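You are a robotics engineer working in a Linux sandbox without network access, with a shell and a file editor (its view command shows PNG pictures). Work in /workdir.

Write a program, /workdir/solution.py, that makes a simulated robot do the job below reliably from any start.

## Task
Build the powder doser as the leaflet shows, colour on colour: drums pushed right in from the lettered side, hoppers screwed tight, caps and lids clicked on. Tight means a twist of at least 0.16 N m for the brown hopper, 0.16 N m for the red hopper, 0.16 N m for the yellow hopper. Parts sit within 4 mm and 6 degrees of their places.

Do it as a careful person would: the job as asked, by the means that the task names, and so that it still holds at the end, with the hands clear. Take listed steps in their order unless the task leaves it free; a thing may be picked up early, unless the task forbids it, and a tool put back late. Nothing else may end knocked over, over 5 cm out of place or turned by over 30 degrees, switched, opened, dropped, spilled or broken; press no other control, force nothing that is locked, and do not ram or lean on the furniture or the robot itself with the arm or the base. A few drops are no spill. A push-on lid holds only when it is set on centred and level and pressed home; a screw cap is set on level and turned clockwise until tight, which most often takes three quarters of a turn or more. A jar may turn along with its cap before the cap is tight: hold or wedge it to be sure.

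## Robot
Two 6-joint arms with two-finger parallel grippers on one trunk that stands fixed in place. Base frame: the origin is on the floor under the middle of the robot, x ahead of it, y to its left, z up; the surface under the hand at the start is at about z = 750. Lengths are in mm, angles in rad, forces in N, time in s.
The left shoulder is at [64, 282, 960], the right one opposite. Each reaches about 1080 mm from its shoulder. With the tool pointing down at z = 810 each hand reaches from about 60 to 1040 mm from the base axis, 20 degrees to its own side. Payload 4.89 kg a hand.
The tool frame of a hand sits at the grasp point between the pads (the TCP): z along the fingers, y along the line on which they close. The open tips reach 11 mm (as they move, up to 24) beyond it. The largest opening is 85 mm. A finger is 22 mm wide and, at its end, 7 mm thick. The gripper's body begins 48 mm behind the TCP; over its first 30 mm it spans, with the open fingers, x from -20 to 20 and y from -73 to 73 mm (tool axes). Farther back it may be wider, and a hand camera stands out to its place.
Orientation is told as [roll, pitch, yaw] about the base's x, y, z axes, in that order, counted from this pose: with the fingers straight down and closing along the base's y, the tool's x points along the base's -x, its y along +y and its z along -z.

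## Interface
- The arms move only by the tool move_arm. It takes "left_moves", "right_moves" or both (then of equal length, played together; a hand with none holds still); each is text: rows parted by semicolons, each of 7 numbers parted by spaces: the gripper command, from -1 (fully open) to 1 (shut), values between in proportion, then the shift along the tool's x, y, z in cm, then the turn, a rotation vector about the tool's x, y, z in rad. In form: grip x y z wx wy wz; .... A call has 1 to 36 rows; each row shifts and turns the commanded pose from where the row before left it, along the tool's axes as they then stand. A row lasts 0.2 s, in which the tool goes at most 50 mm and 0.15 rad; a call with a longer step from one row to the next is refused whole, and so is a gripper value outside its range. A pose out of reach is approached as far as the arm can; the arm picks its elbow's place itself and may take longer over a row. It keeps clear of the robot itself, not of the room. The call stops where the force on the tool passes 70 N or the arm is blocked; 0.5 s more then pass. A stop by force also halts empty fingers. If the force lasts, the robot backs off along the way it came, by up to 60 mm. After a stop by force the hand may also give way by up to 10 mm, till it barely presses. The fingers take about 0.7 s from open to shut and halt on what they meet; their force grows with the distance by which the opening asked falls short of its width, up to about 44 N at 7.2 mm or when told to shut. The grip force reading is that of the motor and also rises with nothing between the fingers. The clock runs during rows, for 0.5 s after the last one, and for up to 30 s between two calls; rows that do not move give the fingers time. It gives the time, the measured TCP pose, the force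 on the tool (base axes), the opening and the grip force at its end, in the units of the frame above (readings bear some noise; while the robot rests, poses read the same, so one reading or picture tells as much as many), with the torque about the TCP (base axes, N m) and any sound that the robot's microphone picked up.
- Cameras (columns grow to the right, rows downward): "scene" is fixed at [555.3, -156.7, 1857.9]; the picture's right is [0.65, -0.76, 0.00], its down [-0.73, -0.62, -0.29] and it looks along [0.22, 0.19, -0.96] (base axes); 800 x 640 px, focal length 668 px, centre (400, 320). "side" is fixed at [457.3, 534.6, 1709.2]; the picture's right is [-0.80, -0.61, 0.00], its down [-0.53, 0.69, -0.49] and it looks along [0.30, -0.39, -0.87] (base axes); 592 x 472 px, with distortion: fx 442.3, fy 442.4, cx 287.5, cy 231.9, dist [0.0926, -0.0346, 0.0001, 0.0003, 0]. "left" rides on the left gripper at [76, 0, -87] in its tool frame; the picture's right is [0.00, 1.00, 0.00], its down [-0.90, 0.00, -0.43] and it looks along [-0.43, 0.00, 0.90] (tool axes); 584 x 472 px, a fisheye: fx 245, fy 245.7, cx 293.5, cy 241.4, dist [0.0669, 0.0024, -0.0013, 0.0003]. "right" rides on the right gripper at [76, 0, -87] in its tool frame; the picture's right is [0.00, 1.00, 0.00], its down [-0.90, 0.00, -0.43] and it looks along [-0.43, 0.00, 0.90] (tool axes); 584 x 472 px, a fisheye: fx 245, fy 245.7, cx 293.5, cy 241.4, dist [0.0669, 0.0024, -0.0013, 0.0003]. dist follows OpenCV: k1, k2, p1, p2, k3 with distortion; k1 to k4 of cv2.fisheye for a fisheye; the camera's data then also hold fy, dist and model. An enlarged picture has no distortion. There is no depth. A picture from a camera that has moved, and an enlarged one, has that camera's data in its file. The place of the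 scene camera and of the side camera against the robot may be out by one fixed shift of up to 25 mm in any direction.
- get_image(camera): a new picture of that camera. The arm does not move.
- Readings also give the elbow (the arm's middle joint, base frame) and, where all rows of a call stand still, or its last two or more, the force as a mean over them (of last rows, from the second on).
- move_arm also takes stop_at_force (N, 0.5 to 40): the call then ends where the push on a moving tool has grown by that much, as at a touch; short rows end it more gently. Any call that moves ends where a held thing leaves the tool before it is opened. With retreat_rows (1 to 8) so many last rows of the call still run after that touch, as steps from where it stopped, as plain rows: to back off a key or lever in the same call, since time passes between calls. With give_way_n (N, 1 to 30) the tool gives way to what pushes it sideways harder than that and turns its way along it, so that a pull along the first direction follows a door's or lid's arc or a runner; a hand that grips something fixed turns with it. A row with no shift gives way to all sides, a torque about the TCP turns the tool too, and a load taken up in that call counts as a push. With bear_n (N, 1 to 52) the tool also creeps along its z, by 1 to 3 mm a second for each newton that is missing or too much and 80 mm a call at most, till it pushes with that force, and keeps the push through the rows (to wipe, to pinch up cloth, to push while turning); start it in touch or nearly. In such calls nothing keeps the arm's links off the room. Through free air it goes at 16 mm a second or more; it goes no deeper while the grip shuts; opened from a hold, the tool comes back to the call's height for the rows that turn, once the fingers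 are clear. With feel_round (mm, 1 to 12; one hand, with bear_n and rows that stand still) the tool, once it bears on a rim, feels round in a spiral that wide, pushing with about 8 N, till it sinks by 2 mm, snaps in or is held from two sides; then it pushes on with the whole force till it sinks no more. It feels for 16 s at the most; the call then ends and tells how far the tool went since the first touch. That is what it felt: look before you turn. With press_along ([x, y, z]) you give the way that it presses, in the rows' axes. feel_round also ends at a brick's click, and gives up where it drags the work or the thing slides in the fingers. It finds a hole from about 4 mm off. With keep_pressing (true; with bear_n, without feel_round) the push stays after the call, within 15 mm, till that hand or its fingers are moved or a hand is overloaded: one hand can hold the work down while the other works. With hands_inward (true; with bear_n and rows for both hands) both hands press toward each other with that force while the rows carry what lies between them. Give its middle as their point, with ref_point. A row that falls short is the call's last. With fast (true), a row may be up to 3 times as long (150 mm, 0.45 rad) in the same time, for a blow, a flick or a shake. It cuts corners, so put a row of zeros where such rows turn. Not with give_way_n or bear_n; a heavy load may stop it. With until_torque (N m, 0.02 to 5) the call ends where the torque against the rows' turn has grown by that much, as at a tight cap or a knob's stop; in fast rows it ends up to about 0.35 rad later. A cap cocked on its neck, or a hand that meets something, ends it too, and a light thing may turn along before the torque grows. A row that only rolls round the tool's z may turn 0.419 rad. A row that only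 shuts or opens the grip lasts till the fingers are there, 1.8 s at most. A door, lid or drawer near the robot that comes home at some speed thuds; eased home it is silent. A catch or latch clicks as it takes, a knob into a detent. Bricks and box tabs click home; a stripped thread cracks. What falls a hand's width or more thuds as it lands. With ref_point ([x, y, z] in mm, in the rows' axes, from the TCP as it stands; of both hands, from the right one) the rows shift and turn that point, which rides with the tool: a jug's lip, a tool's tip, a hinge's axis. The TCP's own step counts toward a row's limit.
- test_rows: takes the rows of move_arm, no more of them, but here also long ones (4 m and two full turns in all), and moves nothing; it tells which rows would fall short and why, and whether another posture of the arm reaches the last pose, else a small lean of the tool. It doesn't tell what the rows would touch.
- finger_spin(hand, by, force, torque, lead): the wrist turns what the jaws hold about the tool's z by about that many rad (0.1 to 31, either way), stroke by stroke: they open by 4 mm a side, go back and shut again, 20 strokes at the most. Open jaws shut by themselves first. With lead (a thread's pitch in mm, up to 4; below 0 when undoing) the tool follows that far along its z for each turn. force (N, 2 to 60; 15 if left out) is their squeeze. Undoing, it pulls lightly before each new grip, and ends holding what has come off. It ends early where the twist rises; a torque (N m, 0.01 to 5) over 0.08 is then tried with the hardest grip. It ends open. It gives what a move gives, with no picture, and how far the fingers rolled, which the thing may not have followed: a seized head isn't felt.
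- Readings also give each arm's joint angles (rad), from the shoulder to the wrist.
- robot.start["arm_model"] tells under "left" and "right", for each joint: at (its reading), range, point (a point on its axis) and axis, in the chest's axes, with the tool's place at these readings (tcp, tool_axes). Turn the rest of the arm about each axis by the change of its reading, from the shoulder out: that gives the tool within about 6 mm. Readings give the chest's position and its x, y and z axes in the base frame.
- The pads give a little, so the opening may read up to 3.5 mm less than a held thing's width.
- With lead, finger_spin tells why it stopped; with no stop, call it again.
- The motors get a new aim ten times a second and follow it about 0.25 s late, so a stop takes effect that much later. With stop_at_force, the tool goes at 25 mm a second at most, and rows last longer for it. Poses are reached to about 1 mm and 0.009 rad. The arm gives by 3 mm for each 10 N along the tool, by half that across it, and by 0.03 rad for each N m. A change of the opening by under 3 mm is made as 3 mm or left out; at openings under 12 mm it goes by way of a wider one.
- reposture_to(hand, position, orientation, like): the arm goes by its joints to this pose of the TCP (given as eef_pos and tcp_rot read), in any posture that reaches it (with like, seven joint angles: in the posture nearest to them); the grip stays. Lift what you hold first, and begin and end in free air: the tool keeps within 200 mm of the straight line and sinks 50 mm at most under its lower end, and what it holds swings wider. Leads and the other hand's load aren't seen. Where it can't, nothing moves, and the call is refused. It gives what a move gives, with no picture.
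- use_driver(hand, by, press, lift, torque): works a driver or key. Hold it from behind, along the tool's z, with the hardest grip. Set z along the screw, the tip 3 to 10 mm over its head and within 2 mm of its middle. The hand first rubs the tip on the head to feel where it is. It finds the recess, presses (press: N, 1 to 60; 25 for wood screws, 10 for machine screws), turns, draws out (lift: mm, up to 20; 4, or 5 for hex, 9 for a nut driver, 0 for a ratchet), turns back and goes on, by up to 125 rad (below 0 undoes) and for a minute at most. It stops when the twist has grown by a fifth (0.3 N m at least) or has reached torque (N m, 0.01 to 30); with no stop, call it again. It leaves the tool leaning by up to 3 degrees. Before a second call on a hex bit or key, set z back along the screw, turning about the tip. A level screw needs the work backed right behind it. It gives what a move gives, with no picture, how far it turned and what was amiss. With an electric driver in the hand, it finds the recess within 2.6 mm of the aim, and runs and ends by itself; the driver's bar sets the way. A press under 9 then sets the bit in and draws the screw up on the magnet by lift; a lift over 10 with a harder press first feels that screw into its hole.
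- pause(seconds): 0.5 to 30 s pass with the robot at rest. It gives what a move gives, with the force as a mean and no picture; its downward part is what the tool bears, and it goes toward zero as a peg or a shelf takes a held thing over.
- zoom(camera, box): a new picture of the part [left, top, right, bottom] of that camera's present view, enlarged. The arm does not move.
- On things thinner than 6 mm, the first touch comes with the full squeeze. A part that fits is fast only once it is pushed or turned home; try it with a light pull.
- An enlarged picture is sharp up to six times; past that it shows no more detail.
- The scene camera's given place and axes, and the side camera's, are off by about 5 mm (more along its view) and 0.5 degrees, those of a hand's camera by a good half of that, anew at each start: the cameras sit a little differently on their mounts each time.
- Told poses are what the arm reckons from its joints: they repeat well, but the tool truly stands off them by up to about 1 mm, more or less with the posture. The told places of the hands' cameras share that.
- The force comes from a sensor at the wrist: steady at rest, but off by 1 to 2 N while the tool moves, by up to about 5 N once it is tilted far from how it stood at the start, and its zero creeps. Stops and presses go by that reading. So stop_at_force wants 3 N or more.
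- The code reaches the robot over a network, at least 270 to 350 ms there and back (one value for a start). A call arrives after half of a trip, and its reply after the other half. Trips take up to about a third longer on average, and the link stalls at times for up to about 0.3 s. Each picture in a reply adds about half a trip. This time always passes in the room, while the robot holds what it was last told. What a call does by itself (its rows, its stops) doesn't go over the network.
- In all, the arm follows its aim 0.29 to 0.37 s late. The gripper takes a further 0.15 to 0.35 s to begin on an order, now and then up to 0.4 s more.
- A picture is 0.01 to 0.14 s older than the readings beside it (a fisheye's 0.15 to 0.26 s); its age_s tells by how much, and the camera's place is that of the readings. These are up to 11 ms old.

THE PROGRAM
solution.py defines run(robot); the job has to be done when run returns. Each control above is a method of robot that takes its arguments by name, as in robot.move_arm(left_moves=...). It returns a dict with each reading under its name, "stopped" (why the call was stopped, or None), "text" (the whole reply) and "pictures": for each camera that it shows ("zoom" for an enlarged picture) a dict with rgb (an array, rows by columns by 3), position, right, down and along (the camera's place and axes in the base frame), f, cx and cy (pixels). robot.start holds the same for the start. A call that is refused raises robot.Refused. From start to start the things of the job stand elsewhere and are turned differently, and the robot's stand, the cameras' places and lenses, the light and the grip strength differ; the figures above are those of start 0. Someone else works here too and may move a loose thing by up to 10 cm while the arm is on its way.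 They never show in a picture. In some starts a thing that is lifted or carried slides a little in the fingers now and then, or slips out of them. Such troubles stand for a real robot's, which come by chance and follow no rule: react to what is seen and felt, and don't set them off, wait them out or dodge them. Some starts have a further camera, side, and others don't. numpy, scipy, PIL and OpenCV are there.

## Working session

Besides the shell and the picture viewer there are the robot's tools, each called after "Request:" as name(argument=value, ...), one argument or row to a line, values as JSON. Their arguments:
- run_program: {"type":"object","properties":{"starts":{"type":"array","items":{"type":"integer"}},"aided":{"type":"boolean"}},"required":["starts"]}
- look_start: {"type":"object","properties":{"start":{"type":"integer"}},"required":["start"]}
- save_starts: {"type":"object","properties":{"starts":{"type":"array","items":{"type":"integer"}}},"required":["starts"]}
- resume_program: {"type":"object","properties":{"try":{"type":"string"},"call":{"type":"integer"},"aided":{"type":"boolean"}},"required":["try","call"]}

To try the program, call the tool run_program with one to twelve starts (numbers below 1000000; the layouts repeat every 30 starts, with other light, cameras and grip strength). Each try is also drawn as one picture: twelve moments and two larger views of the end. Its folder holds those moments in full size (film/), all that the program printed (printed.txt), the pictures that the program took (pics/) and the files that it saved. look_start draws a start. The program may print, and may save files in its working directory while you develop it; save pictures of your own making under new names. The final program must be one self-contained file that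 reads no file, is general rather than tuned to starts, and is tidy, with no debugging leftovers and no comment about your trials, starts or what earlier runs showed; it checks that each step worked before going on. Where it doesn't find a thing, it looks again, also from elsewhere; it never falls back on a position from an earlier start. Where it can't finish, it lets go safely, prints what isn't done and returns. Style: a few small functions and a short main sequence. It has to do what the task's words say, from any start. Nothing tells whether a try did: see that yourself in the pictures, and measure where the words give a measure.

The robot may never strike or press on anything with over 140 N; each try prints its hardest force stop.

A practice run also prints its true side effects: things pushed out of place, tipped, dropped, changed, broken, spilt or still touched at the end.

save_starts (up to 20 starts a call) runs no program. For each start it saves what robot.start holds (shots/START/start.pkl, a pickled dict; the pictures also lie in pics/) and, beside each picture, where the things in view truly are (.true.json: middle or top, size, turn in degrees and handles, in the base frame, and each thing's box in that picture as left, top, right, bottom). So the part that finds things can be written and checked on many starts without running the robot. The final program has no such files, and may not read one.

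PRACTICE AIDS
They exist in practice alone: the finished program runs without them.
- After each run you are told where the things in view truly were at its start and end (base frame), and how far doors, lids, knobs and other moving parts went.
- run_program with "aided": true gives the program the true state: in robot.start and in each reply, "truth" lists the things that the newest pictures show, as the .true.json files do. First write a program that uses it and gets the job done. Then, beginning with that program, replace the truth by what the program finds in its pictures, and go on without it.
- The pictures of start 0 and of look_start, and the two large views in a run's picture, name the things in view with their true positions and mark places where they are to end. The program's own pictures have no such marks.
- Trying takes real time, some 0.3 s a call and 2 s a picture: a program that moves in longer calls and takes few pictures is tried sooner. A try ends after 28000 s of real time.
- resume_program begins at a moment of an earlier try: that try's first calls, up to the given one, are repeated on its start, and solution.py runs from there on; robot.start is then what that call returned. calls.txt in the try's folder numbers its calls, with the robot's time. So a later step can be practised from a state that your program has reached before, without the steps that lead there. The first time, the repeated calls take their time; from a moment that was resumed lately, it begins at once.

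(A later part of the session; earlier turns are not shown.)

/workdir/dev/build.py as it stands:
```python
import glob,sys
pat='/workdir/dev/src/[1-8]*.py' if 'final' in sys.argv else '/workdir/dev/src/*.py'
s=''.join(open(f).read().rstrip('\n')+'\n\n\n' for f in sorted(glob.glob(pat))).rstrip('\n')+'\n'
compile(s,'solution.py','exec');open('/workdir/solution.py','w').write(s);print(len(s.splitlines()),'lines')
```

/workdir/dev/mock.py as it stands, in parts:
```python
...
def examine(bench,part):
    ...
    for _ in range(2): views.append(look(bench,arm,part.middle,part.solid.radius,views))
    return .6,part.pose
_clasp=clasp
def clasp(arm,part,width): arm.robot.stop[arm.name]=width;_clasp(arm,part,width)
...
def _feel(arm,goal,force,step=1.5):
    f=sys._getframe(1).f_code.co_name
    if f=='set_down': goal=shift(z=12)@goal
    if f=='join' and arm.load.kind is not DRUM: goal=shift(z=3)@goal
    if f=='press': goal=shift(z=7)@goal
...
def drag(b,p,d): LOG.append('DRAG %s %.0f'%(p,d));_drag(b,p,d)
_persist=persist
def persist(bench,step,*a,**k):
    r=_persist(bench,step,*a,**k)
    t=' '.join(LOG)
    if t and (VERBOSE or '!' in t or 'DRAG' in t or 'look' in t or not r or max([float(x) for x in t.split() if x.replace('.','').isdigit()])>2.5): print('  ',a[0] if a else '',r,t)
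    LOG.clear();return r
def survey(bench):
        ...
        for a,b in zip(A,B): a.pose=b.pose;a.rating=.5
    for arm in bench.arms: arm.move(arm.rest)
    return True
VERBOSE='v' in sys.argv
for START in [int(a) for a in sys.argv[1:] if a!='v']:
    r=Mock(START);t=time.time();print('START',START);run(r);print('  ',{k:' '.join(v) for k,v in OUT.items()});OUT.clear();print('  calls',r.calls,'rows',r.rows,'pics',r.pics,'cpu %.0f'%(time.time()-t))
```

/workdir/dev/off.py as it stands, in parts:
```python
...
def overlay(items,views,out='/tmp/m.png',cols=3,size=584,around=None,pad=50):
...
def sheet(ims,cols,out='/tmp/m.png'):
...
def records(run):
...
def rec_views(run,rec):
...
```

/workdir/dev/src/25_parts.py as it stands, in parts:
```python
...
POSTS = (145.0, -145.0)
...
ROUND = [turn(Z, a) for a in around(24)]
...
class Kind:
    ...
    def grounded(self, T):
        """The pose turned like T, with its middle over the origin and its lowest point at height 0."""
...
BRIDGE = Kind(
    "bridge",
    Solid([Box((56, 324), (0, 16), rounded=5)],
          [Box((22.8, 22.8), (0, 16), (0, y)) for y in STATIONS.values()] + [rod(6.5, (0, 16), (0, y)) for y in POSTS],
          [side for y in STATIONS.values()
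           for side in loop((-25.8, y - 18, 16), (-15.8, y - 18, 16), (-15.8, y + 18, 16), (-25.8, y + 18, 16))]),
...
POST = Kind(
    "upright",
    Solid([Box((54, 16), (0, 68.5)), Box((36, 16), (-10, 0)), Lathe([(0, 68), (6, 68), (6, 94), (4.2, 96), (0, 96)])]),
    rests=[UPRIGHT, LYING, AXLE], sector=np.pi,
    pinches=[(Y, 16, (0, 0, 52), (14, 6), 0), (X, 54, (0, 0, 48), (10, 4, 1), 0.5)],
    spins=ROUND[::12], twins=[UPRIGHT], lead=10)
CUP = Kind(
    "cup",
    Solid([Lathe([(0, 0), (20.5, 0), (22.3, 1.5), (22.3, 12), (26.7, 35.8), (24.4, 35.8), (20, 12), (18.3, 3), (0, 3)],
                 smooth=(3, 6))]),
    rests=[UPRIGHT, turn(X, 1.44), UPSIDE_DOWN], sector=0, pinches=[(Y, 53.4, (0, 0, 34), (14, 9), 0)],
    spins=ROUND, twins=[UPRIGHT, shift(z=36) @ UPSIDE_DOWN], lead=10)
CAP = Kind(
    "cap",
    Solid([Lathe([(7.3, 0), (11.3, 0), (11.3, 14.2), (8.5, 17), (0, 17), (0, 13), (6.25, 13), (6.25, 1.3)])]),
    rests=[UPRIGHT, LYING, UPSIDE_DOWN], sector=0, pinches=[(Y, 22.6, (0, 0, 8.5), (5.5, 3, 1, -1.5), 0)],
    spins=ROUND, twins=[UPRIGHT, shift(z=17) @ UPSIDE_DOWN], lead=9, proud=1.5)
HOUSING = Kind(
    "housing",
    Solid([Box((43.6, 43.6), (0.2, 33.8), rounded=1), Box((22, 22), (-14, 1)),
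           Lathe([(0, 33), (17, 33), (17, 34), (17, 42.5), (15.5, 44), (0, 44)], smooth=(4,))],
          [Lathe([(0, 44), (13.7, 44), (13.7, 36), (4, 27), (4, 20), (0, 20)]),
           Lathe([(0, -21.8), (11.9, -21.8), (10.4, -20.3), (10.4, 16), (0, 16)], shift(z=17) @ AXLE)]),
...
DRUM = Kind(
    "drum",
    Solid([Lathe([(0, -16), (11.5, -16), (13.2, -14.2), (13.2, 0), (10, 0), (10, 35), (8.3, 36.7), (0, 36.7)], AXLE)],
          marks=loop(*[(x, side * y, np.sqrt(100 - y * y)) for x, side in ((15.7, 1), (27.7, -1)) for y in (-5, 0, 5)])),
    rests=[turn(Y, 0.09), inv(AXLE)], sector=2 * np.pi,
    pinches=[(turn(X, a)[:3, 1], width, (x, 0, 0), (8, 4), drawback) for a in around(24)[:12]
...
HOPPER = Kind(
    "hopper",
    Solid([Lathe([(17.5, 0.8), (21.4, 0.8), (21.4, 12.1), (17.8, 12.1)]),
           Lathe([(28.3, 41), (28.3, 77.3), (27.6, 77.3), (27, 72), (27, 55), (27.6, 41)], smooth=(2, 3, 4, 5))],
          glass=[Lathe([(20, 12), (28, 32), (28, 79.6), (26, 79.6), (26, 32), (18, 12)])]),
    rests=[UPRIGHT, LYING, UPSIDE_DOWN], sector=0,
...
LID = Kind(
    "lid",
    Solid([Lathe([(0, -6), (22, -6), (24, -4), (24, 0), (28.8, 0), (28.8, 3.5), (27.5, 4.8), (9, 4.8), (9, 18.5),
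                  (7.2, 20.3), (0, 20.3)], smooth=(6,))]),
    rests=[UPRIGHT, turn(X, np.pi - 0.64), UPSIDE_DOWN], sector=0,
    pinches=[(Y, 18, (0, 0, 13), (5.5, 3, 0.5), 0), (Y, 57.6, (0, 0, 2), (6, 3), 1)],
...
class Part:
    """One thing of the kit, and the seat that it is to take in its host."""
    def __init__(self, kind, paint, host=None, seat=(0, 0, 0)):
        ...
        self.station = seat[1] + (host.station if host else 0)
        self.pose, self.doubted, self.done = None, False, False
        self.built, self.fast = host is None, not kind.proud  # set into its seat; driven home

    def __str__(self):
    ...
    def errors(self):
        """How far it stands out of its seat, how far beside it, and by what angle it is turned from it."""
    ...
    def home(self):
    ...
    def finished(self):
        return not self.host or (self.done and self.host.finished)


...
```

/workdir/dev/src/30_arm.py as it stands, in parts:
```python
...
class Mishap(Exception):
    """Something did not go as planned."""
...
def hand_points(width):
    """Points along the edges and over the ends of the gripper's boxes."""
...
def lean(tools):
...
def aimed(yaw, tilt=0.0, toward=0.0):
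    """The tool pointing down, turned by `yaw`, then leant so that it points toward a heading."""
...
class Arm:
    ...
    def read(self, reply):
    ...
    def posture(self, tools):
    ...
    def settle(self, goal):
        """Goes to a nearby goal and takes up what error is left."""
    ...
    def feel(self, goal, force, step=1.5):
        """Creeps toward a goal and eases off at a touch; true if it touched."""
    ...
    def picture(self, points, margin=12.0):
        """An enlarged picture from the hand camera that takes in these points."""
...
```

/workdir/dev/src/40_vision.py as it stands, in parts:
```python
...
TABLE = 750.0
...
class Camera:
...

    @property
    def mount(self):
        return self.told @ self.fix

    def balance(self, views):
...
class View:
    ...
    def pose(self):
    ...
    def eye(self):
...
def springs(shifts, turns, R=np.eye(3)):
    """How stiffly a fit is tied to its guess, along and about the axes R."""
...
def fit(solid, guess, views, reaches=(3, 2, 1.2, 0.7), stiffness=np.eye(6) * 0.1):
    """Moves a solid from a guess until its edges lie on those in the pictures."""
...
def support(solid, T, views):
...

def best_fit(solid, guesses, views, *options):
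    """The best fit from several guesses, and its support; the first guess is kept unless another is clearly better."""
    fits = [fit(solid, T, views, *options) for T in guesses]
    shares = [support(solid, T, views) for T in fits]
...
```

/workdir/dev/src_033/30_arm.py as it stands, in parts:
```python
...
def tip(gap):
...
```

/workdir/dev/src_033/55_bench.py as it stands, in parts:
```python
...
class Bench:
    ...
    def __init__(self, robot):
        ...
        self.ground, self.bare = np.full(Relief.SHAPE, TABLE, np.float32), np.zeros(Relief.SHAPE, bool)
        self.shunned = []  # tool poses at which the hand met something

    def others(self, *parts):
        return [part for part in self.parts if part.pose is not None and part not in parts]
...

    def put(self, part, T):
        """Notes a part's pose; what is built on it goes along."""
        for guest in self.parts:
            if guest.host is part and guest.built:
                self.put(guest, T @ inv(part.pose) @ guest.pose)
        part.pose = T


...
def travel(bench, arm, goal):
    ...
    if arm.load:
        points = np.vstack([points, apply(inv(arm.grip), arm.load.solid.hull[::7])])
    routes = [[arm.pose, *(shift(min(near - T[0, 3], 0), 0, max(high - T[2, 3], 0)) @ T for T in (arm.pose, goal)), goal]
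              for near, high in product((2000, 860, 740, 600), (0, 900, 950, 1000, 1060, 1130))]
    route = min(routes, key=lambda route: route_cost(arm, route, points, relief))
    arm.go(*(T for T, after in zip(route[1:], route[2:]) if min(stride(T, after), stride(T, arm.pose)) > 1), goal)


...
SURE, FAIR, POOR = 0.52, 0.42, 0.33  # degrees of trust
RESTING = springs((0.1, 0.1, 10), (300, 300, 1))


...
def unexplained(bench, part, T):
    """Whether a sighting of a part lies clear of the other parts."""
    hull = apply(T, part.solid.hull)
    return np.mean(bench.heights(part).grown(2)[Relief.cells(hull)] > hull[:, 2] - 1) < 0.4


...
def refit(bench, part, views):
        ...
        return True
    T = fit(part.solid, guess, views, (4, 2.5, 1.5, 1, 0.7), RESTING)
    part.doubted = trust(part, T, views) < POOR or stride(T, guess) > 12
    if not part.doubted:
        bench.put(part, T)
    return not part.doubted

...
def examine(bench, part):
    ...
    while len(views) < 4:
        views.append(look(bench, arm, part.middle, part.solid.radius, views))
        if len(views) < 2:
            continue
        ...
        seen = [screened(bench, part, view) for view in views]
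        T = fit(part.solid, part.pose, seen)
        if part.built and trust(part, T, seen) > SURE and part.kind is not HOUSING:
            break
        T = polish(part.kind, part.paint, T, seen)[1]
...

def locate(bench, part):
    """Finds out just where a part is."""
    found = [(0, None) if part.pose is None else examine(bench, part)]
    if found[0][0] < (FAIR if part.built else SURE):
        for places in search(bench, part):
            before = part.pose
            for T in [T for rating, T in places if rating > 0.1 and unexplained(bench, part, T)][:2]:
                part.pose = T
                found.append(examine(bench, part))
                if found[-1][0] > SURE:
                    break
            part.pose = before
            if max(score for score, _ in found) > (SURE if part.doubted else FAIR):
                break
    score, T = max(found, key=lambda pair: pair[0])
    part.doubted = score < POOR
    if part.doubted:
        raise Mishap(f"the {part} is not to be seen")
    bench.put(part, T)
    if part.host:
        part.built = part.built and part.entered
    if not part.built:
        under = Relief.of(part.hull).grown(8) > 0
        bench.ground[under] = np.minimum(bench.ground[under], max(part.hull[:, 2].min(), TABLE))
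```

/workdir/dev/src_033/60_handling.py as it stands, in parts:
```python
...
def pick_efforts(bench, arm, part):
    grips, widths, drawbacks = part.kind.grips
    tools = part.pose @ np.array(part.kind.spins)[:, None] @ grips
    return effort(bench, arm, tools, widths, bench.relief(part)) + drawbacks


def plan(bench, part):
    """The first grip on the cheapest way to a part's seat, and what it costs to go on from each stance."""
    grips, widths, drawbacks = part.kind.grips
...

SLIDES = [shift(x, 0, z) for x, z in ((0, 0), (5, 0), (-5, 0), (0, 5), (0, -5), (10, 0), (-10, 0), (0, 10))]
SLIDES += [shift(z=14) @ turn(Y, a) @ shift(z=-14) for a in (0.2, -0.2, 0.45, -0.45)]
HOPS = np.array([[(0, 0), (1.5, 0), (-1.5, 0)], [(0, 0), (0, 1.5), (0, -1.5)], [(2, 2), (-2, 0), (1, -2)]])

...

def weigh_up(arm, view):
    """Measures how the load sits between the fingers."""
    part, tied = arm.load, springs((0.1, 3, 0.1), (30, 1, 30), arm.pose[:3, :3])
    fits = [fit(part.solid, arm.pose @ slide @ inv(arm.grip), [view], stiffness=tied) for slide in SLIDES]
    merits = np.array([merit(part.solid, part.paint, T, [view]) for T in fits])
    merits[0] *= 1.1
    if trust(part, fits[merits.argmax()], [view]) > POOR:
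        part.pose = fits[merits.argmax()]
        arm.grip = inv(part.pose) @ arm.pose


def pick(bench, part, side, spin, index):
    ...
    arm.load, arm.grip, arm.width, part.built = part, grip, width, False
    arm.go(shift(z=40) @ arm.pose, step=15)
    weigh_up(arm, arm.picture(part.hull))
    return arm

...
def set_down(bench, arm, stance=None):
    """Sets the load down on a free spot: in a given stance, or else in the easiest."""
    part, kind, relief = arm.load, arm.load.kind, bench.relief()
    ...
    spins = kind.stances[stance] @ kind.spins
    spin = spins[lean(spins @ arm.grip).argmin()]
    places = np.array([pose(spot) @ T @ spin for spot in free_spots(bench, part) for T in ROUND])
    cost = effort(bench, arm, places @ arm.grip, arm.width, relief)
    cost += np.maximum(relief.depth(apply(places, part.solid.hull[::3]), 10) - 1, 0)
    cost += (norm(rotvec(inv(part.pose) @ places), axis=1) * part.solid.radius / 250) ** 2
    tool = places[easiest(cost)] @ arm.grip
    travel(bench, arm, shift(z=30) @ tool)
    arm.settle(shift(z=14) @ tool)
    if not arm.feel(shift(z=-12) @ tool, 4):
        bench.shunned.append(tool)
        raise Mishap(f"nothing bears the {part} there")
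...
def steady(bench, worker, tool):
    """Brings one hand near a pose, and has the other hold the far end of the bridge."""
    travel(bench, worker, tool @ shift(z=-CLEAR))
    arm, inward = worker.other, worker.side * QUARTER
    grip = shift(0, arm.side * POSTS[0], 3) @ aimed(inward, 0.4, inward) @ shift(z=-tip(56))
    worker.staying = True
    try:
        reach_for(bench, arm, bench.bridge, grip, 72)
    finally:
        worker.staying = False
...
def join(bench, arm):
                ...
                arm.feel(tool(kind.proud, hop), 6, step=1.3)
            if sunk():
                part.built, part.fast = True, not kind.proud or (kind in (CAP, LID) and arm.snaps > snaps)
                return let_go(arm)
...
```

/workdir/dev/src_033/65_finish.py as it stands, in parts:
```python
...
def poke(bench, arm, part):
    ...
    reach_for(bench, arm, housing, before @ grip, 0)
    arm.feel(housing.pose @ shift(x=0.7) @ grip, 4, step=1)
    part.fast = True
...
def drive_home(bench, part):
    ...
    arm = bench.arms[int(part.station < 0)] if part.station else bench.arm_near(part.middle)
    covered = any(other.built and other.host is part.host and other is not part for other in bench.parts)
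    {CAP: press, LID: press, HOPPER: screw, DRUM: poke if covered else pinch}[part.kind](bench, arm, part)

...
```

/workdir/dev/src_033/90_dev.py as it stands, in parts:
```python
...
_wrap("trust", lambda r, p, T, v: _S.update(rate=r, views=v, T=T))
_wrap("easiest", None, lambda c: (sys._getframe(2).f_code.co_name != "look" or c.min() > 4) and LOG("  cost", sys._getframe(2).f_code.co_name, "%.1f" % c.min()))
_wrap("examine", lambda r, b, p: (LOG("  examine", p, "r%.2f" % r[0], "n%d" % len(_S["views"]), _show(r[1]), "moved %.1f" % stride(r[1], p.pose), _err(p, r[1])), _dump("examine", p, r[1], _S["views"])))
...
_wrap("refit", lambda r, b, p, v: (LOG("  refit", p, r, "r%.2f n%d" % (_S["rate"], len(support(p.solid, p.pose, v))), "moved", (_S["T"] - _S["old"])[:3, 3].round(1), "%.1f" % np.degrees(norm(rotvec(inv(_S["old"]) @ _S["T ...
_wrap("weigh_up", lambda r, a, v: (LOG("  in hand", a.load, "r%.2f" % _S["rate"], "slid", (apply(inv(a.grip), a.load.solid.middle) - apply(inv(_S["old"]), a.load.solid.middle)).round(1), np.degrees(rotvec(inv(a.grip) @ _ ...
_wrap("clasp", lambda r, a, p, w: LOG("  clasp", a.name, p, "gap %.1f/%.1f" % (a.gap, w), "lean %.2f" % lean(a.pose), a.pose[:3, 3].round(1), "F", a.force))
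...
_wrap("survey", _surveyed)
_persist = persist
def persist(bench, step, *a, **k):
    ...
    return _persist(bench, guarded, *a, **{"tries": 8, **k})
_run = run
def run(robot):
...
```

```bash
cd /workdir; cat > /tmp/e1.py <<'EOF'
exec(open('/workdir/dev/sub.py').read())
sub('25_parts.py',
'''        self.pose, self.doubted, self.done = None, False, False
        self.built, self.fast = host is None, not kind.proud  # set into its seat; driven home
''',
'''        self.pose, self.doubted = None, False
        self.built, self.fast, self.done = not host, not kind.proud, not host  # set in; driven home; seen to be home
        self.tries, self.misgivings = 8, 0  # steps that may yet be spent on it; pictures of it in hand that left doubt
''',
'''        return not self.host or (self.done and self.host.finished)
''','''        return self.done and not self.doubted and (not self.host or self.host.finished)
''')
sub('40_vision.py',
'''def best_fit(solid, guesses, views, *options):''','''def best_fit(solid, guesses, views, **options):''',
'''fit(solid, T, views, *options)''','''fit(solid, T, views, **options)''')
sub('55_bench.py',
'''        self.shunned = []  # tool poses at which the hand met something
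''','''        self.shunned = []  # tool poses at which the hand met something
        self.troubles = 0  # mishaps since the hands were last free
''',
'''    def put(self, part, T):
        """Notes a part's pose; what is built on it goes along."""
        for guest in self.parts:
            if guest.host is part and guest.built:
                self.put(guest, T @ inv(part.pose) @ guest.pose)
        part.pose = T
''','''    def guests(self, part):
        return [guest for guest in self.parts if guest.host is part and guest.built]

    def put(self, part, T):
        """Notes a part's pose; what is built on it goes along."""
        for guest in self.guests(part):
            self.put(guest, T @ inv(part.pose) @ guest.pose)
        part.pose = T
''',
'''        points = np.vstack([points, apply(inv(arm.grip), arm.load.solid.hull[::7])])
''','''        load = apply(inv(arm.grip), arm.load.solid.hull[::7])
        points = np.vstack([points, load, load + 35 * Z] if arm.load.doubted else [points, load])
''',
'''    arm.go(*(T for T, after in zip(route[1:], route[2:]) if min(stride(T, after), stride(T, arm.pose)) > 1), goal)
''','''    corners = [T for T, after in zip(route[1:], route[2:]) if min(stride(T, after), stride(T, arm.pose)) > 1]
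    arm.go(*corners, goal, step=20 if any(part.doubted and part.built for part in bench.parts) else 45)
''',
'''RESTING = springs((0.1, 0.1, 10), (300, 300, 1))
''','',
'''    hull = apply(T, part.solid.hull)
    return np.mean(bench.heights(part).grown(2)[Relief.cells(hull)] > hull[:, 2] - 1) < 0.4
''','''    hull, middle = apply(T, part.solid.hull), apply(T, part.solid.middle)
    buried = bench.heights(part).grown(2)[Relief.cells(hull)] > hull[:, 2] - 1
    return buried.mean() < 0.4 and all(norm(other.middle - middle) > 20 for other in bench.others(part))
''',
'''    T = fit(part.solid, guess, views, (4, 2.5, 1.5, 1, 0.7), RESTING)
    part.doubted = trust(part, T, views) < POOR or stride(T, guess) > 12
    if not part.doubted:
        bench.put(part, T)
''','''    swayed = [shift(x) @ guess for x in (-3.5, 3.5) if part.built and part.host]
    resting = springs((0.1, 0.1, 10), (300, 300, 1 + part.built * (part.solid.radius / 40) ** 4))
    T, _ = best_fit(part.solid, [guess, *swayed], views, reaches=(4, 2.5, 1.5, 1, 0.7), stiffness=resting)
    part.doubted = trust(part, T, views) < POOR or stride(T, guess) > 12
    if not part.doubted:
        part.pose = T
''',
'''        views.append(look(bench, arm, part.middle, part.solid.radius, views))
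''','''        views.append(look(bench, arm, part.middle, part.solid.radius + part.built * part.kind.proud, views))
''',
'''        T = fit(part.solid, part.pose, seen)
        if part.built and trust(part, T, seen) > SURE and part.kind is not HOUSING:
''','''        T, _ = best_fit(part.solid, [part.pose, *part.berths], seen)
        if part.built and trust(part, T, seen) > SURE and (part.done or part.kind is not HOUSING):
''',
'''    found = [(0, None) if part.pose is None else examine(bench, part)]
    if found[0][0] < (FAIR if part.built else SURE):
        for places in search(bench, part):
            before = part.pose
            for T in [T for rating, T in places if rating > 0.1 and unexplained(bench, part, T)][:2]:
                part.pose = T
                found.append(examine(bench, part))
                if found[-1][0] > SURE:
                    break
            part.pose = before
            if max(score for score, _ in found) > (SURE if part.doubted else FAIR):
                break
    score, T = max(found, key=lambda pair: pair[0])
    part.doubted = score < POOR
    if part.doubted:
        raise Mishap(f"the {part} is not to be seen")
    bench.put(part, T)
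    if part.host:
        part.built = part.built and part.entered
    if not part.built:
''','''    score, T = (0, None) if part.pose is None else examine(bench, part)
    if score < (FAIR if part.built else SURE):
        score, T = hunt(bench, part, score, T)
    part.doubted = score < POOR
    if part.doubted:
        raise Mishap(f"the {part} is not to be seen")
    if part.host and part.built and not part.at(T).entered:
        if bench.guests(part):
            part.doubted = True
            raise Mishap(f"the {part} has come loose under other parts")
        part.built = part.done = False
    bench.put(part, T)
    if not part.built:
''',
'''def locate(bench, part):
''','''def hunt(bench, part, score, best):
    """Looks for a place that suits a part better than the best so far; gives the trust in the winner, and that."""
    before = part.pose
    for places in search(bench, part):
        for guess in [T for rating, T in places if rating > 0.1 and unexplained(bench, part, T)][:2]:
            part.pose = guess
            try:
                rival, T = examine(bench, part)
            finally:
                part.pose = before
            if rival > max(score, FAIR):
                score, best = rival, T
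            if score > SURE:
                break
        if score > (SURE if part.doubted else FAIR):
            break
    return score, best


def locate(bench, part):
''')
sub('25_parts.py',
'''    @property
    def middle(self):
        return apply(self.pose, self.solid.middle)
''','''    def at(self, T):
        """The part as it would be at another pose."""
        double = copy(self)
        double.pose = T
        return double

    @property
    def middle(self):
        return apply(self.pose, self.solid.middle)
''')
sub('60_handling.py',
'''    grips, widths, drawbacks = part.kind.grips
    seats = np.array([seat_efforts(bench, arm, part, grips, widths).min(0) for arm in bench.arms])
    stances = stance_efforts(part.kind, grips, widths)
    detours = np.inf
    for _ in range(3):
        onward = REGRASP + (stances + drawbacks + np.minimum(seats.min(0), detours)).min(1)
''','''    (grips, widths, drawbacks), landings = part.kind.grips, part.kind.landings
    seats = np.array([seat_efforts(bench, arm, part, grips, widths).min(0) for arm in bench.arms])
    stances = stance_efforts(part.kind, grips, widths)
    detours, tipping = np.inf, landings != np.arange(len(landings))
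    for _ in range(3):
        onward = REGRASP + tipping + (stances + drawbacks + np.minimum(seats.min(0), detours)).min(1)[landings]
''',
'''SLIDES = [shift(x, 0, z) for x, z in ((0, 0), (5, 0), (-5, 0), (0, 5), (0, -5), (10, 0), (-10, 0), (0, 10))]
SLIDES += [shift(z=14) @ turn(Y, a) @ shift(z=-14) for a in (0.2, -0.2, 0.45, -0.45)]
''','''SLIDES = np.array([*(shift(x) for x in (0, 5, -5, 10, -10)), *(shift(z=z) for z in (-5, 5, 10, 15, 20, 26, 32)),
                   *(shift(z=14) @ turn(Y, a) @ shift(z=-14) for a in (0.15, -0.15, 0.3, -0.3, 0.5, -0.5))])
''',
'''    """Measures how the load sits between the fingers."""
    part, tied = arm.load, springs((0.1, 3, 0.1), (30, 1, 30), arm.pose[:3, :3])
    fits = [fit(part.solid, arm.pose @ slide @ inv(arm.grip), [view], stiffness=tied) for slide in SLIDES]
    merits = np.array([merit(part.solid, part.paint, T, [view]) for T in fits])
    merits[0] *= 1.1
    if trust(part, fits[merits.argmax()], [view]) > POOR:
        part.pose = fits[merits.argmax()]
        arm.grip = inv(part.pose) @ arm.pose
''','''    """Measures how the load sits between the fingers; marks it as doubted if the picture leaves that open."""
    part, T, tied = arm.load, arm.load.pose, springs((0.1, 3, 0.1), (30, 1, 30), arm.pose[:3, :3])
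    for _ in range(2):
        T, share = best_fit(part.solid, arm.pose @ SLIDES @ inv(arm.pose) @ T, [view], stiffness=tied)
        if share > 0.6:
            break
    clear = share > 0.45 - 0.06 * min(part.misgivings, 2)
    if clear:
        part.pose, arm.grip = T, inv(T) @ arm.pose
    part.doubted = not clear or abs(arm.gap - arm.width) > 3


def vouch(arm, view):
    """Goes on only with a load whose place between the fingers is known."""
    weigh_up(arm, view)
    if arm.load.doubted:
        arm.load.misgivings += 1
        raise Mishap(f"the {arm.load} has shifted in the fingers")


def lift(bench, arm):
    """Raises the load: out of its seat if it sticks there, or else edging away from what may overhang it."""
    part = arm.load
    if part.engaged:
        move = pose((part.kind.lead + 6 - part.errors()[0]) * part.way_out)
    else:
        relief, hull = bench.relief(), part.hull[::3]
        moves = np.array([shift(z=14), *(shift(20 * np.cos(a), 20 * np.sin(a), 14) for a in around(8))])
        points = np.vstack([hull, apply(arm.pose, hand_points(arm.width))])
        crowding = (relief.grown(20)[Relief.cells(apply(moves, hull))] > hull[:, 2].max()).mean(1)
        risk = relief.risk(apply(moves, points)) + relief.risk(apply((moves + np.eye(4)) / 2, points + 2 * Z))
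        move = moves[np.argmin(risk + 10 * crowding + 0.3 * moves[:, :2, 3].any(1))]
    arm.go(move @ arm.pose, step=8)
    arm.go(shift(z=28) @ arm.pose, step=15)
''',
'''    arm.go(shift(z=40) @ arm.pose, step=15)
    weigh_up(arm, arm.picture(part.hull))
''','''    lift(bench, arm)
    vouch(arm, arm.picture(part.hull))
''',
'''    """Sets the load down on a free spot: in a given stance, or else in the easiest."""''',
'''    """Sets the load down on a free spot: in a given stance or the easiest, or failing that just as it is held."""''',
'''    spin = spins[lean(spins @ arm.grip).argmin()]
    places = np.array([pose(spot) @ T @ spin for spot in free_spots(bench, part) for T in ROUND])
    cost = effort(bench, arm, places @ arm.grip, arm.width, relief)
''','''    attitudes = spins[lean(spins @ arm.grip).argmin()], kind.grounded(part.pose)
    places = np.array([pose(spot) @ T @ U for U, spot, T in product(attitudes, free_spots(bench, part), ROUND)])
    cost = effort(bench, arm, places @ arm.grip, arm.width, relief) + np.repeat([0, 10], len(places) // 2)
''',
'''    travel(bench, arm, shift(z=30) @ tool)
    arm.settle(shift(z=14) @ tool)
    if not arm.feel(shift(z=-12) @ tool, 4):
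''','''    travel(bench, arm, shift(z=50) @ tool)
    if not (arm.feel(shift(z=10) @ tool, 6, step=4) or arm.feel(shift(z=-12) @ tool, 4)):
''',
'''    """Brings one hand near a pose, and has the other hold the far end of the bridge."""''',
'''    """Brings one hand near a pose, and has the other hold the far end of the bridge, below the cap there."""''',
'''    grip = shift(0, arm.side * POSTS[0], 3) @ aimed(inward, 0.4, inward) @ shift(z=-tip(56))
    worker.staying = True
    try:
        reach_for(bench, arm, bench.bridge, grip, 72)
''','''    cap = next(part for part in bench.parts if part.kind is CAP and part.station * arm.side > 0)
    if cap.doubted:
        relocate(bench, cap)
    cap.pose = pose(cap.pose[:3, 3], bench.bridge.pose[:3, :3])
    worker.staying = True
    try:
        reach_for(bench, arm, cap, shift(z=-13.5) @ aimed(inward, 0.4, inward) @ shift(z=-tip(56)), 72)
''',
'''    weigh_up(arm, view)
    views.append(screened(bench, host, view))
''','''    vouch(arm, view)
    views.append(screened(bench, host, view))
''',
'''            if sunk():
''','''            if sunk() or kind is HOPPER:  # a hopper is judged by sight, as drawing it off may lift its housing
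''')
sub('65_finish.py',
'''shift(x=0.7) @ grip''','''shift(x=4) @ grip''',
'''    covered = any(other.built and other.host is part.host and other is not part for other in bench.parts)
''','''    covered = len(bench.guests(part.host)) > 1
''')
EOF
python /tmp/e1.py && cat > dev/src/70_task.py <<'EOF'
# ---------------------------------------------------------------- the job


def free_hands(bench):
    """Lets go of the bridge and sets down what is held; after a mishap, draws back from whatever was touched."""
    for arm in sorted(bench.arms, key=lambda arm: not arm.staying):
        if arm.load and bench.troubles > 3:
            arm.feel(shift(z=TABLE - arm.pose[2, 3]) @ arm.pose, 5, step=3)
            let_go(arm)
        elif arm.load:
            if arm.load.engaged:
                lift(bench, arm)
            weigh_up(arm, arm.picture(arm.load.hull))
            set_down(bench, arm)
        elif arm.staying or (bench.troubles and stride(arm.pose, arm.rest) > 30):
            let_go(arm)
    bench.troubles = 0


def attempt(bench, step, *arguments):
    """Frees the hands and does a step; true if the step leaves nothing to do."""
    try:
        free_hands(bench)
        return step(bench, *arguments)
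    except (Mishap, bench.refusal, ValueError) as mishap:
        print(f"Mishap: {mishap}")
        bench.troubles += 1
        return False


def persist(tries, bench, step, *arguments):
    return any(attempt(bench, step, *arguments) for _ in range(tries))


def prepare(bench):
    """Surveys the table and brings the plinth and the bridge within reach."""
    if not persist(2, bench, survey):
        return False
    persist(4, bench, draw_near, bench.plinth, bench.plinth.pose[0, 3] - FARTHEST_PULL)
    if persist(2, bench, locate, bench.bridge):
        persist(4, bench, draw_near, bench.bridge, bench.plinth.pose[0, 3] + 100)
    return True


def advance(bench, part):
    """Looks at a part and takes it one step nearer its seat; true once it is seen to be home."""
    if part.host.doubted:
        relocate(bench, part.host)
    if not part.host.built:
        return False
    locate(bench, part)
    if part.home:
        return True
    if part.built and part.kind.proud:
        drive_home(bench, part)
    else:
        join(bench, fetch(bench, part))
    return False


def reopen(bench, *kinds):
    """Has all parts of these kinds checked once more."""
    for part in bench.parts:
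        part.done = part.done and part.kind not in kinds


def assemble(bench):
    """Works at the first part that is not done, till none is left or one cannot be set in."""
    while todo := [part for part in bench.parts if not part.done and (part.tries or not part.built)]:
        part = todo[0]
        if not part.tries:
            return
        part.done = attempt(bench, advance, part)
        part.tries -= not part.done
        if bench.troubles and not bench.bridge.built:  # they may have been knocked, and the bridge will cover them
            reopen(bench, CUP, POST)
        if bench.parts[-1].fast and not part.done:  # drums creep out as the doser is shaken
            reopen(bench, DRUM)


def withdraw(bench):
    for arm in bench.arms:
        arm.opening = WIDEST
        travel(bench, arm, arm.rest)
    return True


def run(robot):
    bench = Bench(robot)
    if prepare(bench):
        assemble(bench)
    persist(6, bench, withdraw)
    undone = [str(part) for part in bench.parts if not part.finished]
    print("Not done: " + ", ".join(undone) if undone else "The doser is built.")
EOF
cat > /tmp/e2.py <<'EOF'
exec(open('/workdir/dev/sub.py').read())
sub('55_bench.py','''        bench.ground[under] = np.minimum(bench.ground[under], max(part.hull[:, 2].min(), TABLE))
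''','''        bench.ground[under] = np.minimum(bench.ground[under], max(part.hull[:, 2].min(), TABLE))
    return True


def relocate(bench, part):
    """Finds a part anew, beginning with the plinth and going up through its hosts."""
    if part.host:
        relocate(bench, part.host)
    locate(bench, part)
''')
EOF
python /tmp/e2.py; grep -n "refit bridge" runs/033_start{0,3,9}/log.txt | tail -22 | cut -c1-150
```

```text
runs/033_start9/log.txt:177:   735 c350 p121   refit bridge True r0.78 n312 moved [-0.1 -0.2 -0.2] 0.1 true-err [-0.1 -0.5 -0.1]
runs/033_start9/log.txt:185:   758 c362 p124   refit bridge True r0.77 n306 moved [ 0.2  0.3 -0.2] 0.0 true-err [ 0.1 -1.2 -0.2]
runs/033_start9/log.txt:197:   793 c377 p130   refit bridge True r0.75 n612 moved [-0.  -0.3  0.4] 0.1 true-err [ 0.1 -1.5  0.2]
runs/033_start9/log.txt:199:   796 c379 p131   refit bridge True r0.76 n1169 moved [-0.2  0.1  0.2] 0.0 true-err [-0.  -1.4  0.4]
runs/033_start9/log.txt:201:   821 c388 p133   refit bridge True r0.80 n552 moved [-0.4 -0.9 -0.1] 0.1 true-err [ 0.6 -2.3  0.3]
runs/033_start9/log.txt:213:   859 c403 p139   refit bridge True r0.87 n179 moved [-0.   0.9  0.2] 0.1 true-err [ 0.6 -1.4  0.4]
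runs/033_start9/log.txt:215:   862 c405 p140   refit bridge True r0.89 n268 moved [-0.  -0.1  0.2] 0.0 true-err [ 0.6 -1.5  0.6]
runs/033_start9/log.txt:217:   880 c413 p142   refit bridge True r0.69 n369 moved [-0.3 -1.1  0.2] 0.0 true-err [ 0.2 -1.6  0.9]
runs/033_start9/log.txt:229:   928 c431 p149   refit bridge True r0.84 n183 moved [-0.2  0.8 -0.1] 0.1 true-err [ 0.  -0.7  0.8]
runs/033_start9/log.txt:231:   931 c433 p150   refit bridge True r0.83 n274 moved [ 0.1 -0.  -0.1] 0.0 true-err [ 0.1 -0.8  0.7]
runs/033_start9/log.txt:233:   950 c441 p152   refit bridge True r0.75 n368 moved [-0.2  0.4  0. ] 0.0 true-err [-0.1 -0.3  0.7]
runs/033_start9/log.txt:244:   986 c455 p157   refit bridge True r0.69 n173 moved [-0.1 -1.2 -0.1] 0.1 true-err [-0.2 -1.5  0.6]
runs/033_start9/log.txt:254:  1038 c476 p162   refit bridge True r0.79 n172 moved [-0.3  0.8 -0.2] 0.2 true-err [-0.5 -0.7  0.4]
runs/033_start9/log.txt:269:  1117 c510 p170   refit bridge True r0.80 n173 moved [-0.1  0.6 -0.1] 0.1 true-err [-0.7 -0.1  0.3]
runs/033_start9/log.txt:279:  1169 c532 p175   refit bridge True r0.80 n174 moved [-0.1 -0.2 -0.1] 0.0 true-err [-0.7 -1.3  0.1]
runs/033_start9/log.txt:294:  1251 c567 p183   refit bridge True r0.67 n154 moved [-0.2 -1.2  0.1] 0.3 true-err [-0.9 -2.5  0.2]
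runs/033_start9/log.txt:304:  1304 c590 p188   refit bridge True r0.78 n157 moved [ 0.5 -0.   0.1] 0.4 true-err [ 0.7 -1.5  0.4]
runs/033_start9/log.txt:328:  1417 c639 p200   refit bridge True r0.81 n151 moved [-1.   0.7  0.1] 0.4 true-err [-0.4 -0.8  0.4]
runs/033_start9/log.txt:354:  1569 c683 p212   refit bridge True r0.75 n159 moved [ 0.   0.5 -0.1] 0.1 true-err [-0.4 -0.3  0.3]
runs/033_start9/log.txt:397:  1805 c762 p236   refit bridge True r0.57 n145 moved [-1.2 -1.3  0. ] 0.1 true-err [-1.5 -1.6  0.3]
runs/033_start9/log.txt:490:  2171 c905 p279   refit bridge True r0.58 n149 moved [-1.   0.8  0. ] 0.0 true-err [-2.5 -0.8  0.3]
runs/033_start9/log.txt:506:  2246 c934 p287   refit bridge True r0.55 n141 moved [-0.1 -1.6  0. ] 0.2 true-err [-2.6 -2.4  0.3]
```

```bash
cd /workdir; cat > /tmp/e3.py <<'EOF'
exec(open('/workdir/dev/sub.py').read())
sub('60_handling.py','''    if cap.doubted:
        relocate(bench, cap)
''','')
sub('70_task.py','''    if part.host.doubted:
        relocate(bench, part.host)
''','''    for other in bench.parts:
        if other.built and other.doubted and (other is part.host or other.kind is CAP):
            relocate(bench, other)
''')
EOF
python /tmp/e3.py; cat > dev/t_cap.py <<'EOF'
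exec(open('/workdir/dev/off.py').read())
ims=[]
for s in map(int,sys.argv[1:]):
    run=f'033_start{s}';R=records(run);caps=[]
    for r in R:
        if r[0]=='examine' and r[1]=='cap' and r[3][2,3]>845: caps.append(r[3])
        if r[0]=='refit' and r[1]=='bridge' and len(r[4])==1 and abs(r[4][0][4]-72)<2:
            v=rec_views(run,r)[0];v.screens=[(BRIDGE.solid,r[3])]
            C=min(caps[::-1],key=lambda T:round(abs(T[1,3]-v.eye[1])/100));P=Part(CAP,'black')
            n=len(support(CAP.solid,C,[v]))
            T,sup=best_fit(CAP.solid,[C,shift(-3.5)@C,shift(3.5)@C],[v],reaches=(4,2.5,1.5,1,.7),stiffness=springs((.1,.1,10),(300,300,1)))
            print(s,r[4][0][0],'n',n,'sup %.2f trust %.2f'%(sup,trust(P,T,[v])),(T-C)[:3,3].round(1))
            if len(ims)<12 and r[4][0][0]%3==0: ims+=overlay([(CAP.solid,T)],[v],None,size=300,around=T[:3,3],pad=45)
sheet(ims,4)
EOF
export OMP_NUM_THREADS=1; python dev/t_cap.py 0 3 9 12 19
```

```text
0 197 n 105 sup 0.74 trust 0.74 [-0.6 -0.3  0.1]
0 202 n 102 sup 0.77 trust 0.77 [-0.8 -0.7  0. ]
0 210 n 101 sup 0.75 trust 0.75 [-1.2 -0.3  0. ]
0 215 n 101 sup 0.75 trust 0.75 [-1.1 -0.8  0. ]
0 232 n 106 sup 0.74 trust 0.74 [-0.1 -0.6  0.1]
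0 237 n 103 sup 0.70 trust 0.70 [-0.3 -0.6  0. ]
0 249 n 85 sup 0.71 trust 0.71 [-1.  -1.1  0. ]
0 265 n 85 sup 0.70 trust 0.70 [-0.8 -0.9  0. ]
0 281 n 102 sup 0.71 trust 0.71 [ 0.2 -1.1  0.1]
0 328 n 87 sup 0.72 trust 0.72 [-0.7 -0.9  0. ]
0 331 n 84 sup 0.71 trust 0.71 [-0.9 -0.8  0. ]
0 339 n 84 sup 0.72 trust 0.72 [-0.5 -0.6  0. ]
3 167 n 100 sup 0.73 trust 0.73 [-0.3 -0.1  0.1]
3 172 n 100 sup 0.78 trust 0.78 [-0.6  0.1  0. ]
3 180 n 100 sup 0.75 trust 0.75 [-0.4  0.   0. ]
3 185 n 100 sup 0.77 trust 0.77 [-0.5  0.   0. ]
3 193 n 101 sup 0.76 trust 0.76 [-0.3  0.5  0. ]
3 198 n 98 sup 0.73 trust 0.73 [-0.2 -0.1  0.1]
3 221 n 83 sup 0.70 trust 0.70 [ 0.3 -0.1  0. ]
3 237 n 82 sup 0.71 trust 0.71 [0.4 0.2 0. ]
3 249 n 102 sup 0.72 trust 0.72 [-0.2  0.1  0.1]
3 294 n 100 sup 0.72 trust 0.72 [0.1 0.  0. ]
9 156 n 100 sup 0.75 trust 0.75 [-0.8  0.8  0.1]
9 161 n 103 sup 0.75 trust 0.75 [-0.4 -0.3  0. ]
9 169 n 104 sup 0.73 trust 0.73 [-0.3  0.2  0. ]
9 174 n 104 sup 0.76 trust 0.76 [-0.5 -0.2  0. ]
9 182 n 101 sup 0.74 trust 0.74 [-1.3  1.   0. ]
9 187 n 100 sup 0.72 trust 0.72 [-1.3  0.8  0. ]
9 199 n 105 sup 0.73 trust 0.73 [-0.9 -0.1  0.1]
9 211 n 104 sup 0.75 trust 0.75 [-1.3  0.1  0. ]
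9 235 n 99 sup 0.71 trust 0.71 [-1.1  0.8  0. ]
9 278 n 103 sup 0.76 trust 0.76 [-1.1 -0.1  0. ]
9 286 n 101 sup 0.71 trust 0.71 [-1.3 -0.1  0.1]
12 151 n 98 sup 0.76 trust 0.76 [-0.3 -0.4  0.1]
12 156 n 104 sup 0.75 trust 0.75 [ 0.4 -0.1  0. ]
12 164 n 105 sup 0.75 trust 0.75 [ 0.2 -0.6  0. ]
12 169 n 104 sup 0.76 trust 0.76 [ 0.5 -0.4  0. ]
12 177 n 101 sup 0.75 trust 0.75 [-0.8  0.2  0.1]
12 182 n 100 sup 0.73 trust 0.73 [-0.9  0.3  0. ]
12 204 n 104 sup 0.75 trust 0.75 [-0.  -0.6  0. ]
12 220 n 106 sup 0.75 trust 0.75 [ 0.1 -0.5  0. ]
12 232 n 99 sup 0.75 trust 0.75 [-0.2  0.2  0.1]
19 152 n 100 sup 0.74 trust 0.74 [0.1 1.5 0. ]
19 157 n 100 sup 0.75 trust 0.75 [0.2 1.3 0. ]
19 165 n 101 sup 0.71 trust 0.71 [-0.1 -0.4  0.1]
19 170 n 101 sup 0.72 trust 0.72 [-0.   0.2  0.1]
19 178 n 100 sup 0.74 trust 0.74 [0.1 1.  0. ]
19 183 n 98 sup 0.72 trust 0.72 [0.1 0.6 0. ]
19 199 n 100 sup 0.75 trust 0.75 [0.4 1.2 0. ]
19 215 n 102 sup 0.71 trust 0.71 [-0.6 -0.1  0.1]
19 231 n 97 sup 0.73 trust 0.73 [0.3 1.3 0. ]
19 272 n 101 sup 0.73 trust 0.73 [0.5 1.2 0. ]
```

```bash
cd /workdir; cat > /tmp/e4.py <<'EOF'
exec(open('/workdir/dev/sub.py').read())
s=open(D+'90_dev.py').read()
i=s.index('_persist = persist');j=s.index('_run = run')
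s=s[:i]+'''_attempt = attempt
class _TimeUp(Exception): pass
def attempt(bench, step, *a):
    LOG("STEP", step.__name__, *a[:1], getattr(a[0], "station", "") if a else "", "wall %.0f cpu %.0f" % (time.time() - _S["t0"], time.process_time()))
    if _S["t"] > 3700 and step is not withdraw: LOG("TIME UP"); return False
    def guarded(*x):
        try: return step(*x)
        except (Mishap, bench.refusal) as e: LOG("MISHAP", e); raise
        except Exception: LOG("BUG", traceback.format_exc()); raise Mishap("bug")
    return _attempt(bench, guarded, *a)
_free_hands = free_hands
def free_hands(bench):
    try: return _free_hands(bench)
    except (Mishap, bench.refusal) as e: LOG("MISHAP freeing", e); raise
    except Exception: LOG("BUG", traceback.format_exc()); raise Mishap("bug")
'''+s[j:]
open(D+'90_dev.py','w').write(s)
sub('90_dev.py',
'''_wrap("easiest"''','''_wrap("best_fit", lambda r, *a, **k: _S.update(best=r))
_wrap("lift", lambda r, b, a: LOG("  lifted", (a.pose - _S["from"])[:3, 3].round(0)), lambda b, a: _S.update({"from": a.pose}))
_wrap("easiest"''',
'''"r%.2f" % _S["rate"], "slid"''','''"r%.2f" % _S["best"][1], "DOUBT" * a.load.doubted, "slid"''',
'''_dump("hand", a.load, _S["T"], [v])''','''_dump("hand", a.load, _S["best"][0], [v])''')
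sub('/workdir/dev/mock.py',
'''    if f=='set_down': goal=shift(z=12)@goal
''','''    if f=='set_down' and step==4: arm.move(goal,step=step);return False
    if f=='set_down': goal=shift(z=12)@goal
    if f=='poke': goal=shift(x=-4)@goal
''',
'''_persist=persist
def persist(bench,step,*a,**k):
    r=_persist(bench,step,*a,**k)
''','''_attempt=attempt
def attempt(bench,step,*a):
    r=_attempt(bench,step,*a)
''',''' or not r or ''',''' or bench.troubles or ''',
'''    for arm in bench.arms: arm.move(arm.rest)
''','''    if 'flip' in sys.argv:
        for p,k in zip(bench.parts[-3:],(1,2,2)): p.pose=shift(*p.middle[:2],p.hull[:,2].min())@LID.grounded(LID.rests[k])
    for arm in bench.arms: arm.move(arm.rest)
''',"if a!='v'","if a.isdigit()",
'''    return .6,part.pose
''','''    if part.kind is LID and abs(part.pose[2,2]-np.cos(1.25))<.05: LOG.append('!tips');return .6,shift(*part.middle[:2],TABLE)@LID.stances[0]
    return .6,part.pose
''')
EOF
python /tmp/e4.py; export OMP_NUM_THREADS=1; (timeout 550 python dev/mock.py 0 2 4 9 > /tmp/m1.txt 2>&1 &  timeout 550 python dev/mock.py flip 8 13 14 > /tmp/m2.txt 2>&1; wait); cut -c1-260 /tmp/m1.txt /tmp/m2.txt
```

```text
START 0
   plinth False clear_way 0.1 [l w44 l0.00] set_down 0.0 DRAG plinth 46 drag 0.0
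   bridge False DRAG bridge 61 drag 0.3
   brown hopper False plan 5.0 [l w56 l0.54] set_down 0.0 plan 1.3 [l w56 l0.82] join 0.6
   yellow hopper False plan 3.7 [r w56 l0.03] set_down 0.0 plan 1.4 [r w56 l0.52] join 1.1
The doser is built.
   {'cup': '0/0 0/0 0/0', 'upright': '0/0 0/0', 'bridge': '-75/0', 'cap': '0/0 0/0', 'housing': '0/0 0/0 0/0', 'drum': '75/70 150/70 75/70', 'hopper': '0/0 0/0 0/0', 'lid': '0/0 0/0 0/0'}
  calls 576 rows 4765 pics 228 cpu 22
START 2
   plinth False DRAG plinth 26 drag 0.0
   bridge False DRAG bridge 23 drag 0.3
   drum False plan 5.5 [r w20 l0.09] set_down 0.0 plan 2.3 [r w26 l0.09] join 2.3
   drum False plan 3.5 [r w26 l0.10] join 2.3
   red hopper False plan 3.9 [r w56 l0.23] set_down 0.1 plan 1.5 [r w56 l0.52] join 1.1
   brown hopper False plan 5.6 [l w56 l0.56] set_down 0.2 plan 1.3 [l w56 l0.79] join 0.6
The doser is built.
   {'cup': '0/0 0/0 0/0', 'upright': '0/0 0/0', 'bridge': '75/0', 'cap': '0/0 0/0', 'housing': '0/0 0/0 0/0', 'drum': '75/70 75/70 150/70', 'hopper': '0/0 0/0 0/0', 'lid': '0/0 0/0 0/0'}
  calls 582 rows 4904 pics 228 cpu 24
START 4
   plinth False clear_way 0.0 [l w53 l0.02] set_down 0.0 DRAG plinth 34 drag 0.0
   bridge False DRAG bridge 42 drag 0.3
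   !unreachable row left [987.85 517.67 831.22] [179.3  14.4 112. ]
   !unreachable row left [987.85 517.67 831.78] [179.3  14.4 112. ]
   drum False plan 4.9 [r w20 l0.33] set_down 0.1 plan 0.8 [l w26 l0.09] join 0.8
   brown hopper False plan 6.9 [l w56 l0.65] join 0.6
The doser is built.
   {'cup': '0/0 0/0 0/0', 'upright': '0/0 0/0', 'bridge': '-75/0', 'cap': '0/0 0/0', 'housing': '0/0 0/0 0/0', 'drum': '75/70 75/70 -75/70', 'hopper': '0/0 0/0 0/0', 'lid': '0/0 0/0 0/0'}
  calls 564 rows 4672 pics 224 cpu 22
START 9
   bridge False DRAG bridge 6 drag 0.3
   cap False plan 5.9 [r w23 l0.01] set_down 0.0 plan 2.5 [r w23 l0.79] join 1.3
   !unreachable row right [ 947.09 -359.64  950.  ] [-179.6   -0.3  176.6]
The doser is built.
   {'cup': '0/0 0/0 0/0', 'upright': '0/0 0/0', 'bridge': '75/0', 'cap': '0/0 0/0', 'housing': '0/0 0/70 0/0', 'drum': '0/0 150/70 150/70', 'hopper': '0/0 0/0 0/0', 'lid': '0/0 0/0 0/0'}
  calls 544 rows 4515 pics 217 cpu 22
START 8
   drum False plan 2.8 [r w26 l0.13] join 2.5
   red hopper False plan 3.7 [r w56 l0.02] set_down 0.1 plan 1.2 [l w56 l0.79] join 0.6
   red lid False plan 5.5 [l w58 l0.41] set_down 0.8 !tips plan 0.0 [l w18 l0.00] join 0.0
   brown lid False plan 6.3 [l w58 l1.05] set_down 0.9 !tips plan 0.0 [l w18 l0.00] join 0.0
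   yellow lid False plan 6.3 [r w58 l1.05] set_down 0.9 !tips plan 0.0 [l w18 l0.00] join 0.0
The doser is built.
   {'cup': '0/0 0/0 0/0', 'upright': '0/0 0/0', 'bridge': '-75/0', 'cap': '0/0 75/0', 'housing': '0/0 0/70 0/0', 'drum': '75/70 150/70 0/0', 'hopper': '0/0 0/0 0/0', 'lid': '0/0 0/0 0/0'}
  calls 578 rows 4672 pics 226 cpu 23
START 13
   cap False plan 8.3 [l w23 l0.80] set_down 0.6 plan 2.5 [l w23 l0.79] join 1.3
   drum False plan 3.1 [r w26 l0.04] join 2.7
   brown hopper False plan 3.7 [l w56 l0.02] set_down 0.0 plan 1.2 [l w56 l0.79] join 0.6
   red lid False plan 5.5 [l w58 l0.41] set_down 0.8 !tips plan 0.0 [l w18 l0.00] join 0.0
   brown lid False plan 6.3 [l w58 l1.05] set_down 0.8 !tips plan 0.0 [l w18 l0.00] join 0.0
   yellow lid False plan 6.6 [r w58 l1.05] set_down 0.9 !tips plan 0.0 [r w18 l0.00] join 0.0
The doser is built.
   {'cup': '0/0 0/0 0/0', 'upright': '0/0 0/0', 'bridge': '-75/0', 'cap': '0/0 0/0', 'housing': '0/0 0/70 0/70', 'drum': '0/0 150/70 0/0', 'hopper': '0/0 0/0 0/0', 'lid': '0/0 0/0 0/0'}
  calls 586 rows 4748 pics 230 cpu 25
START 14
   brown hopper False plan 3.8 [l w56 l0.29] set_down 0.0 plan 3.7 [l w56 l0.00] set_down 0.0 plan 2.6 [l w56 l0.58] join 1.4
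   red lid False plan 5.5 [l w58 l0.41] set_down 0.8 !tips plan 0.0 [l w18 l0.00] join 0.0
   brown lid False plan 6.3 [l w58 l1.05] set_down 0.9 !tips plan 0.0 [l w18 l0.00] join 0.0
   yellow lid False plan 6.3 [r w58 l1.05] set_down 0.8 !tips plan 0.0 [r w18 l0.00] join 0.0
The doser is built.
   {'cup': '0/0 0/0 0/0', 'upright': '0/0 0/0', 'bridge': '-75/0', 'cap': '0/0 0/0', 'housing': '0/0 0/70 0/0', 'drum': '150/70 150/70 150/70', 'hopper': '0/0 0/0 0/0', 'lid': '0/0 0/0 0/0'}
  calls 588 rows 4791 pics 230 cpu 25
```

```bash
cd /workdir; cat > /tmp/e5.py <<'EOF'
exec(open('/workdir/dev/sub.py').read())
sub('60_handling.py','''        move = moves[np.argmin(risk + 10 * crowding + 0.3 * moves[:, :2, 3].any(1))]
''','''        strain = np.minimum(arm.posture(shift(z=28) @ moves @ arm.pose).strain, 10)
        move = moves[np.argmin(risk + strain + 10 * crowding + 0.3 * moves[:, :2, 3].any(1))]
''')
EOF
python /tmp/e5.py; export OMP_NUM_THREADS=1; python dev/mock.py 4 | cut -c1-200; python dev/build.py; cp -r dev/src dev/src_034; df -h /workdir | tail -1; du -sh runs
```

```text
START 4
   plinth False clear_way 0.0 [l w53 l0.02] set_down 0.0 DRAG plinth 34 drag 0.0
   bridge False DRAG bridge 42 drag 0.3
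   drum False plan 4.9 [r w20 l0.33] set_down 0.1 plan 0.8 [l w26 l0.09] join 0.8
   brown hopper False plan 6.9 [l w56 l0.65] join 0.6
The doser is built.
   {'cup': '0/0 0/0 0/0', 'upright': '0/0 0/0', 'bridge': '-75/0', 'cap': '0/0 0/0', 'housing': '0/0 0/0 0/0', 'drum': '75/70 75/70 -75/70', 'hopper': '0/0 0/0 0/0', 'lid': '0/0 0/0 0/0'}
  calls 564 rows 4668 pics 224 cpu 24
2057 lines
/dev/vda        252G  5.3G   76G   7% /
3.7G	runs
```

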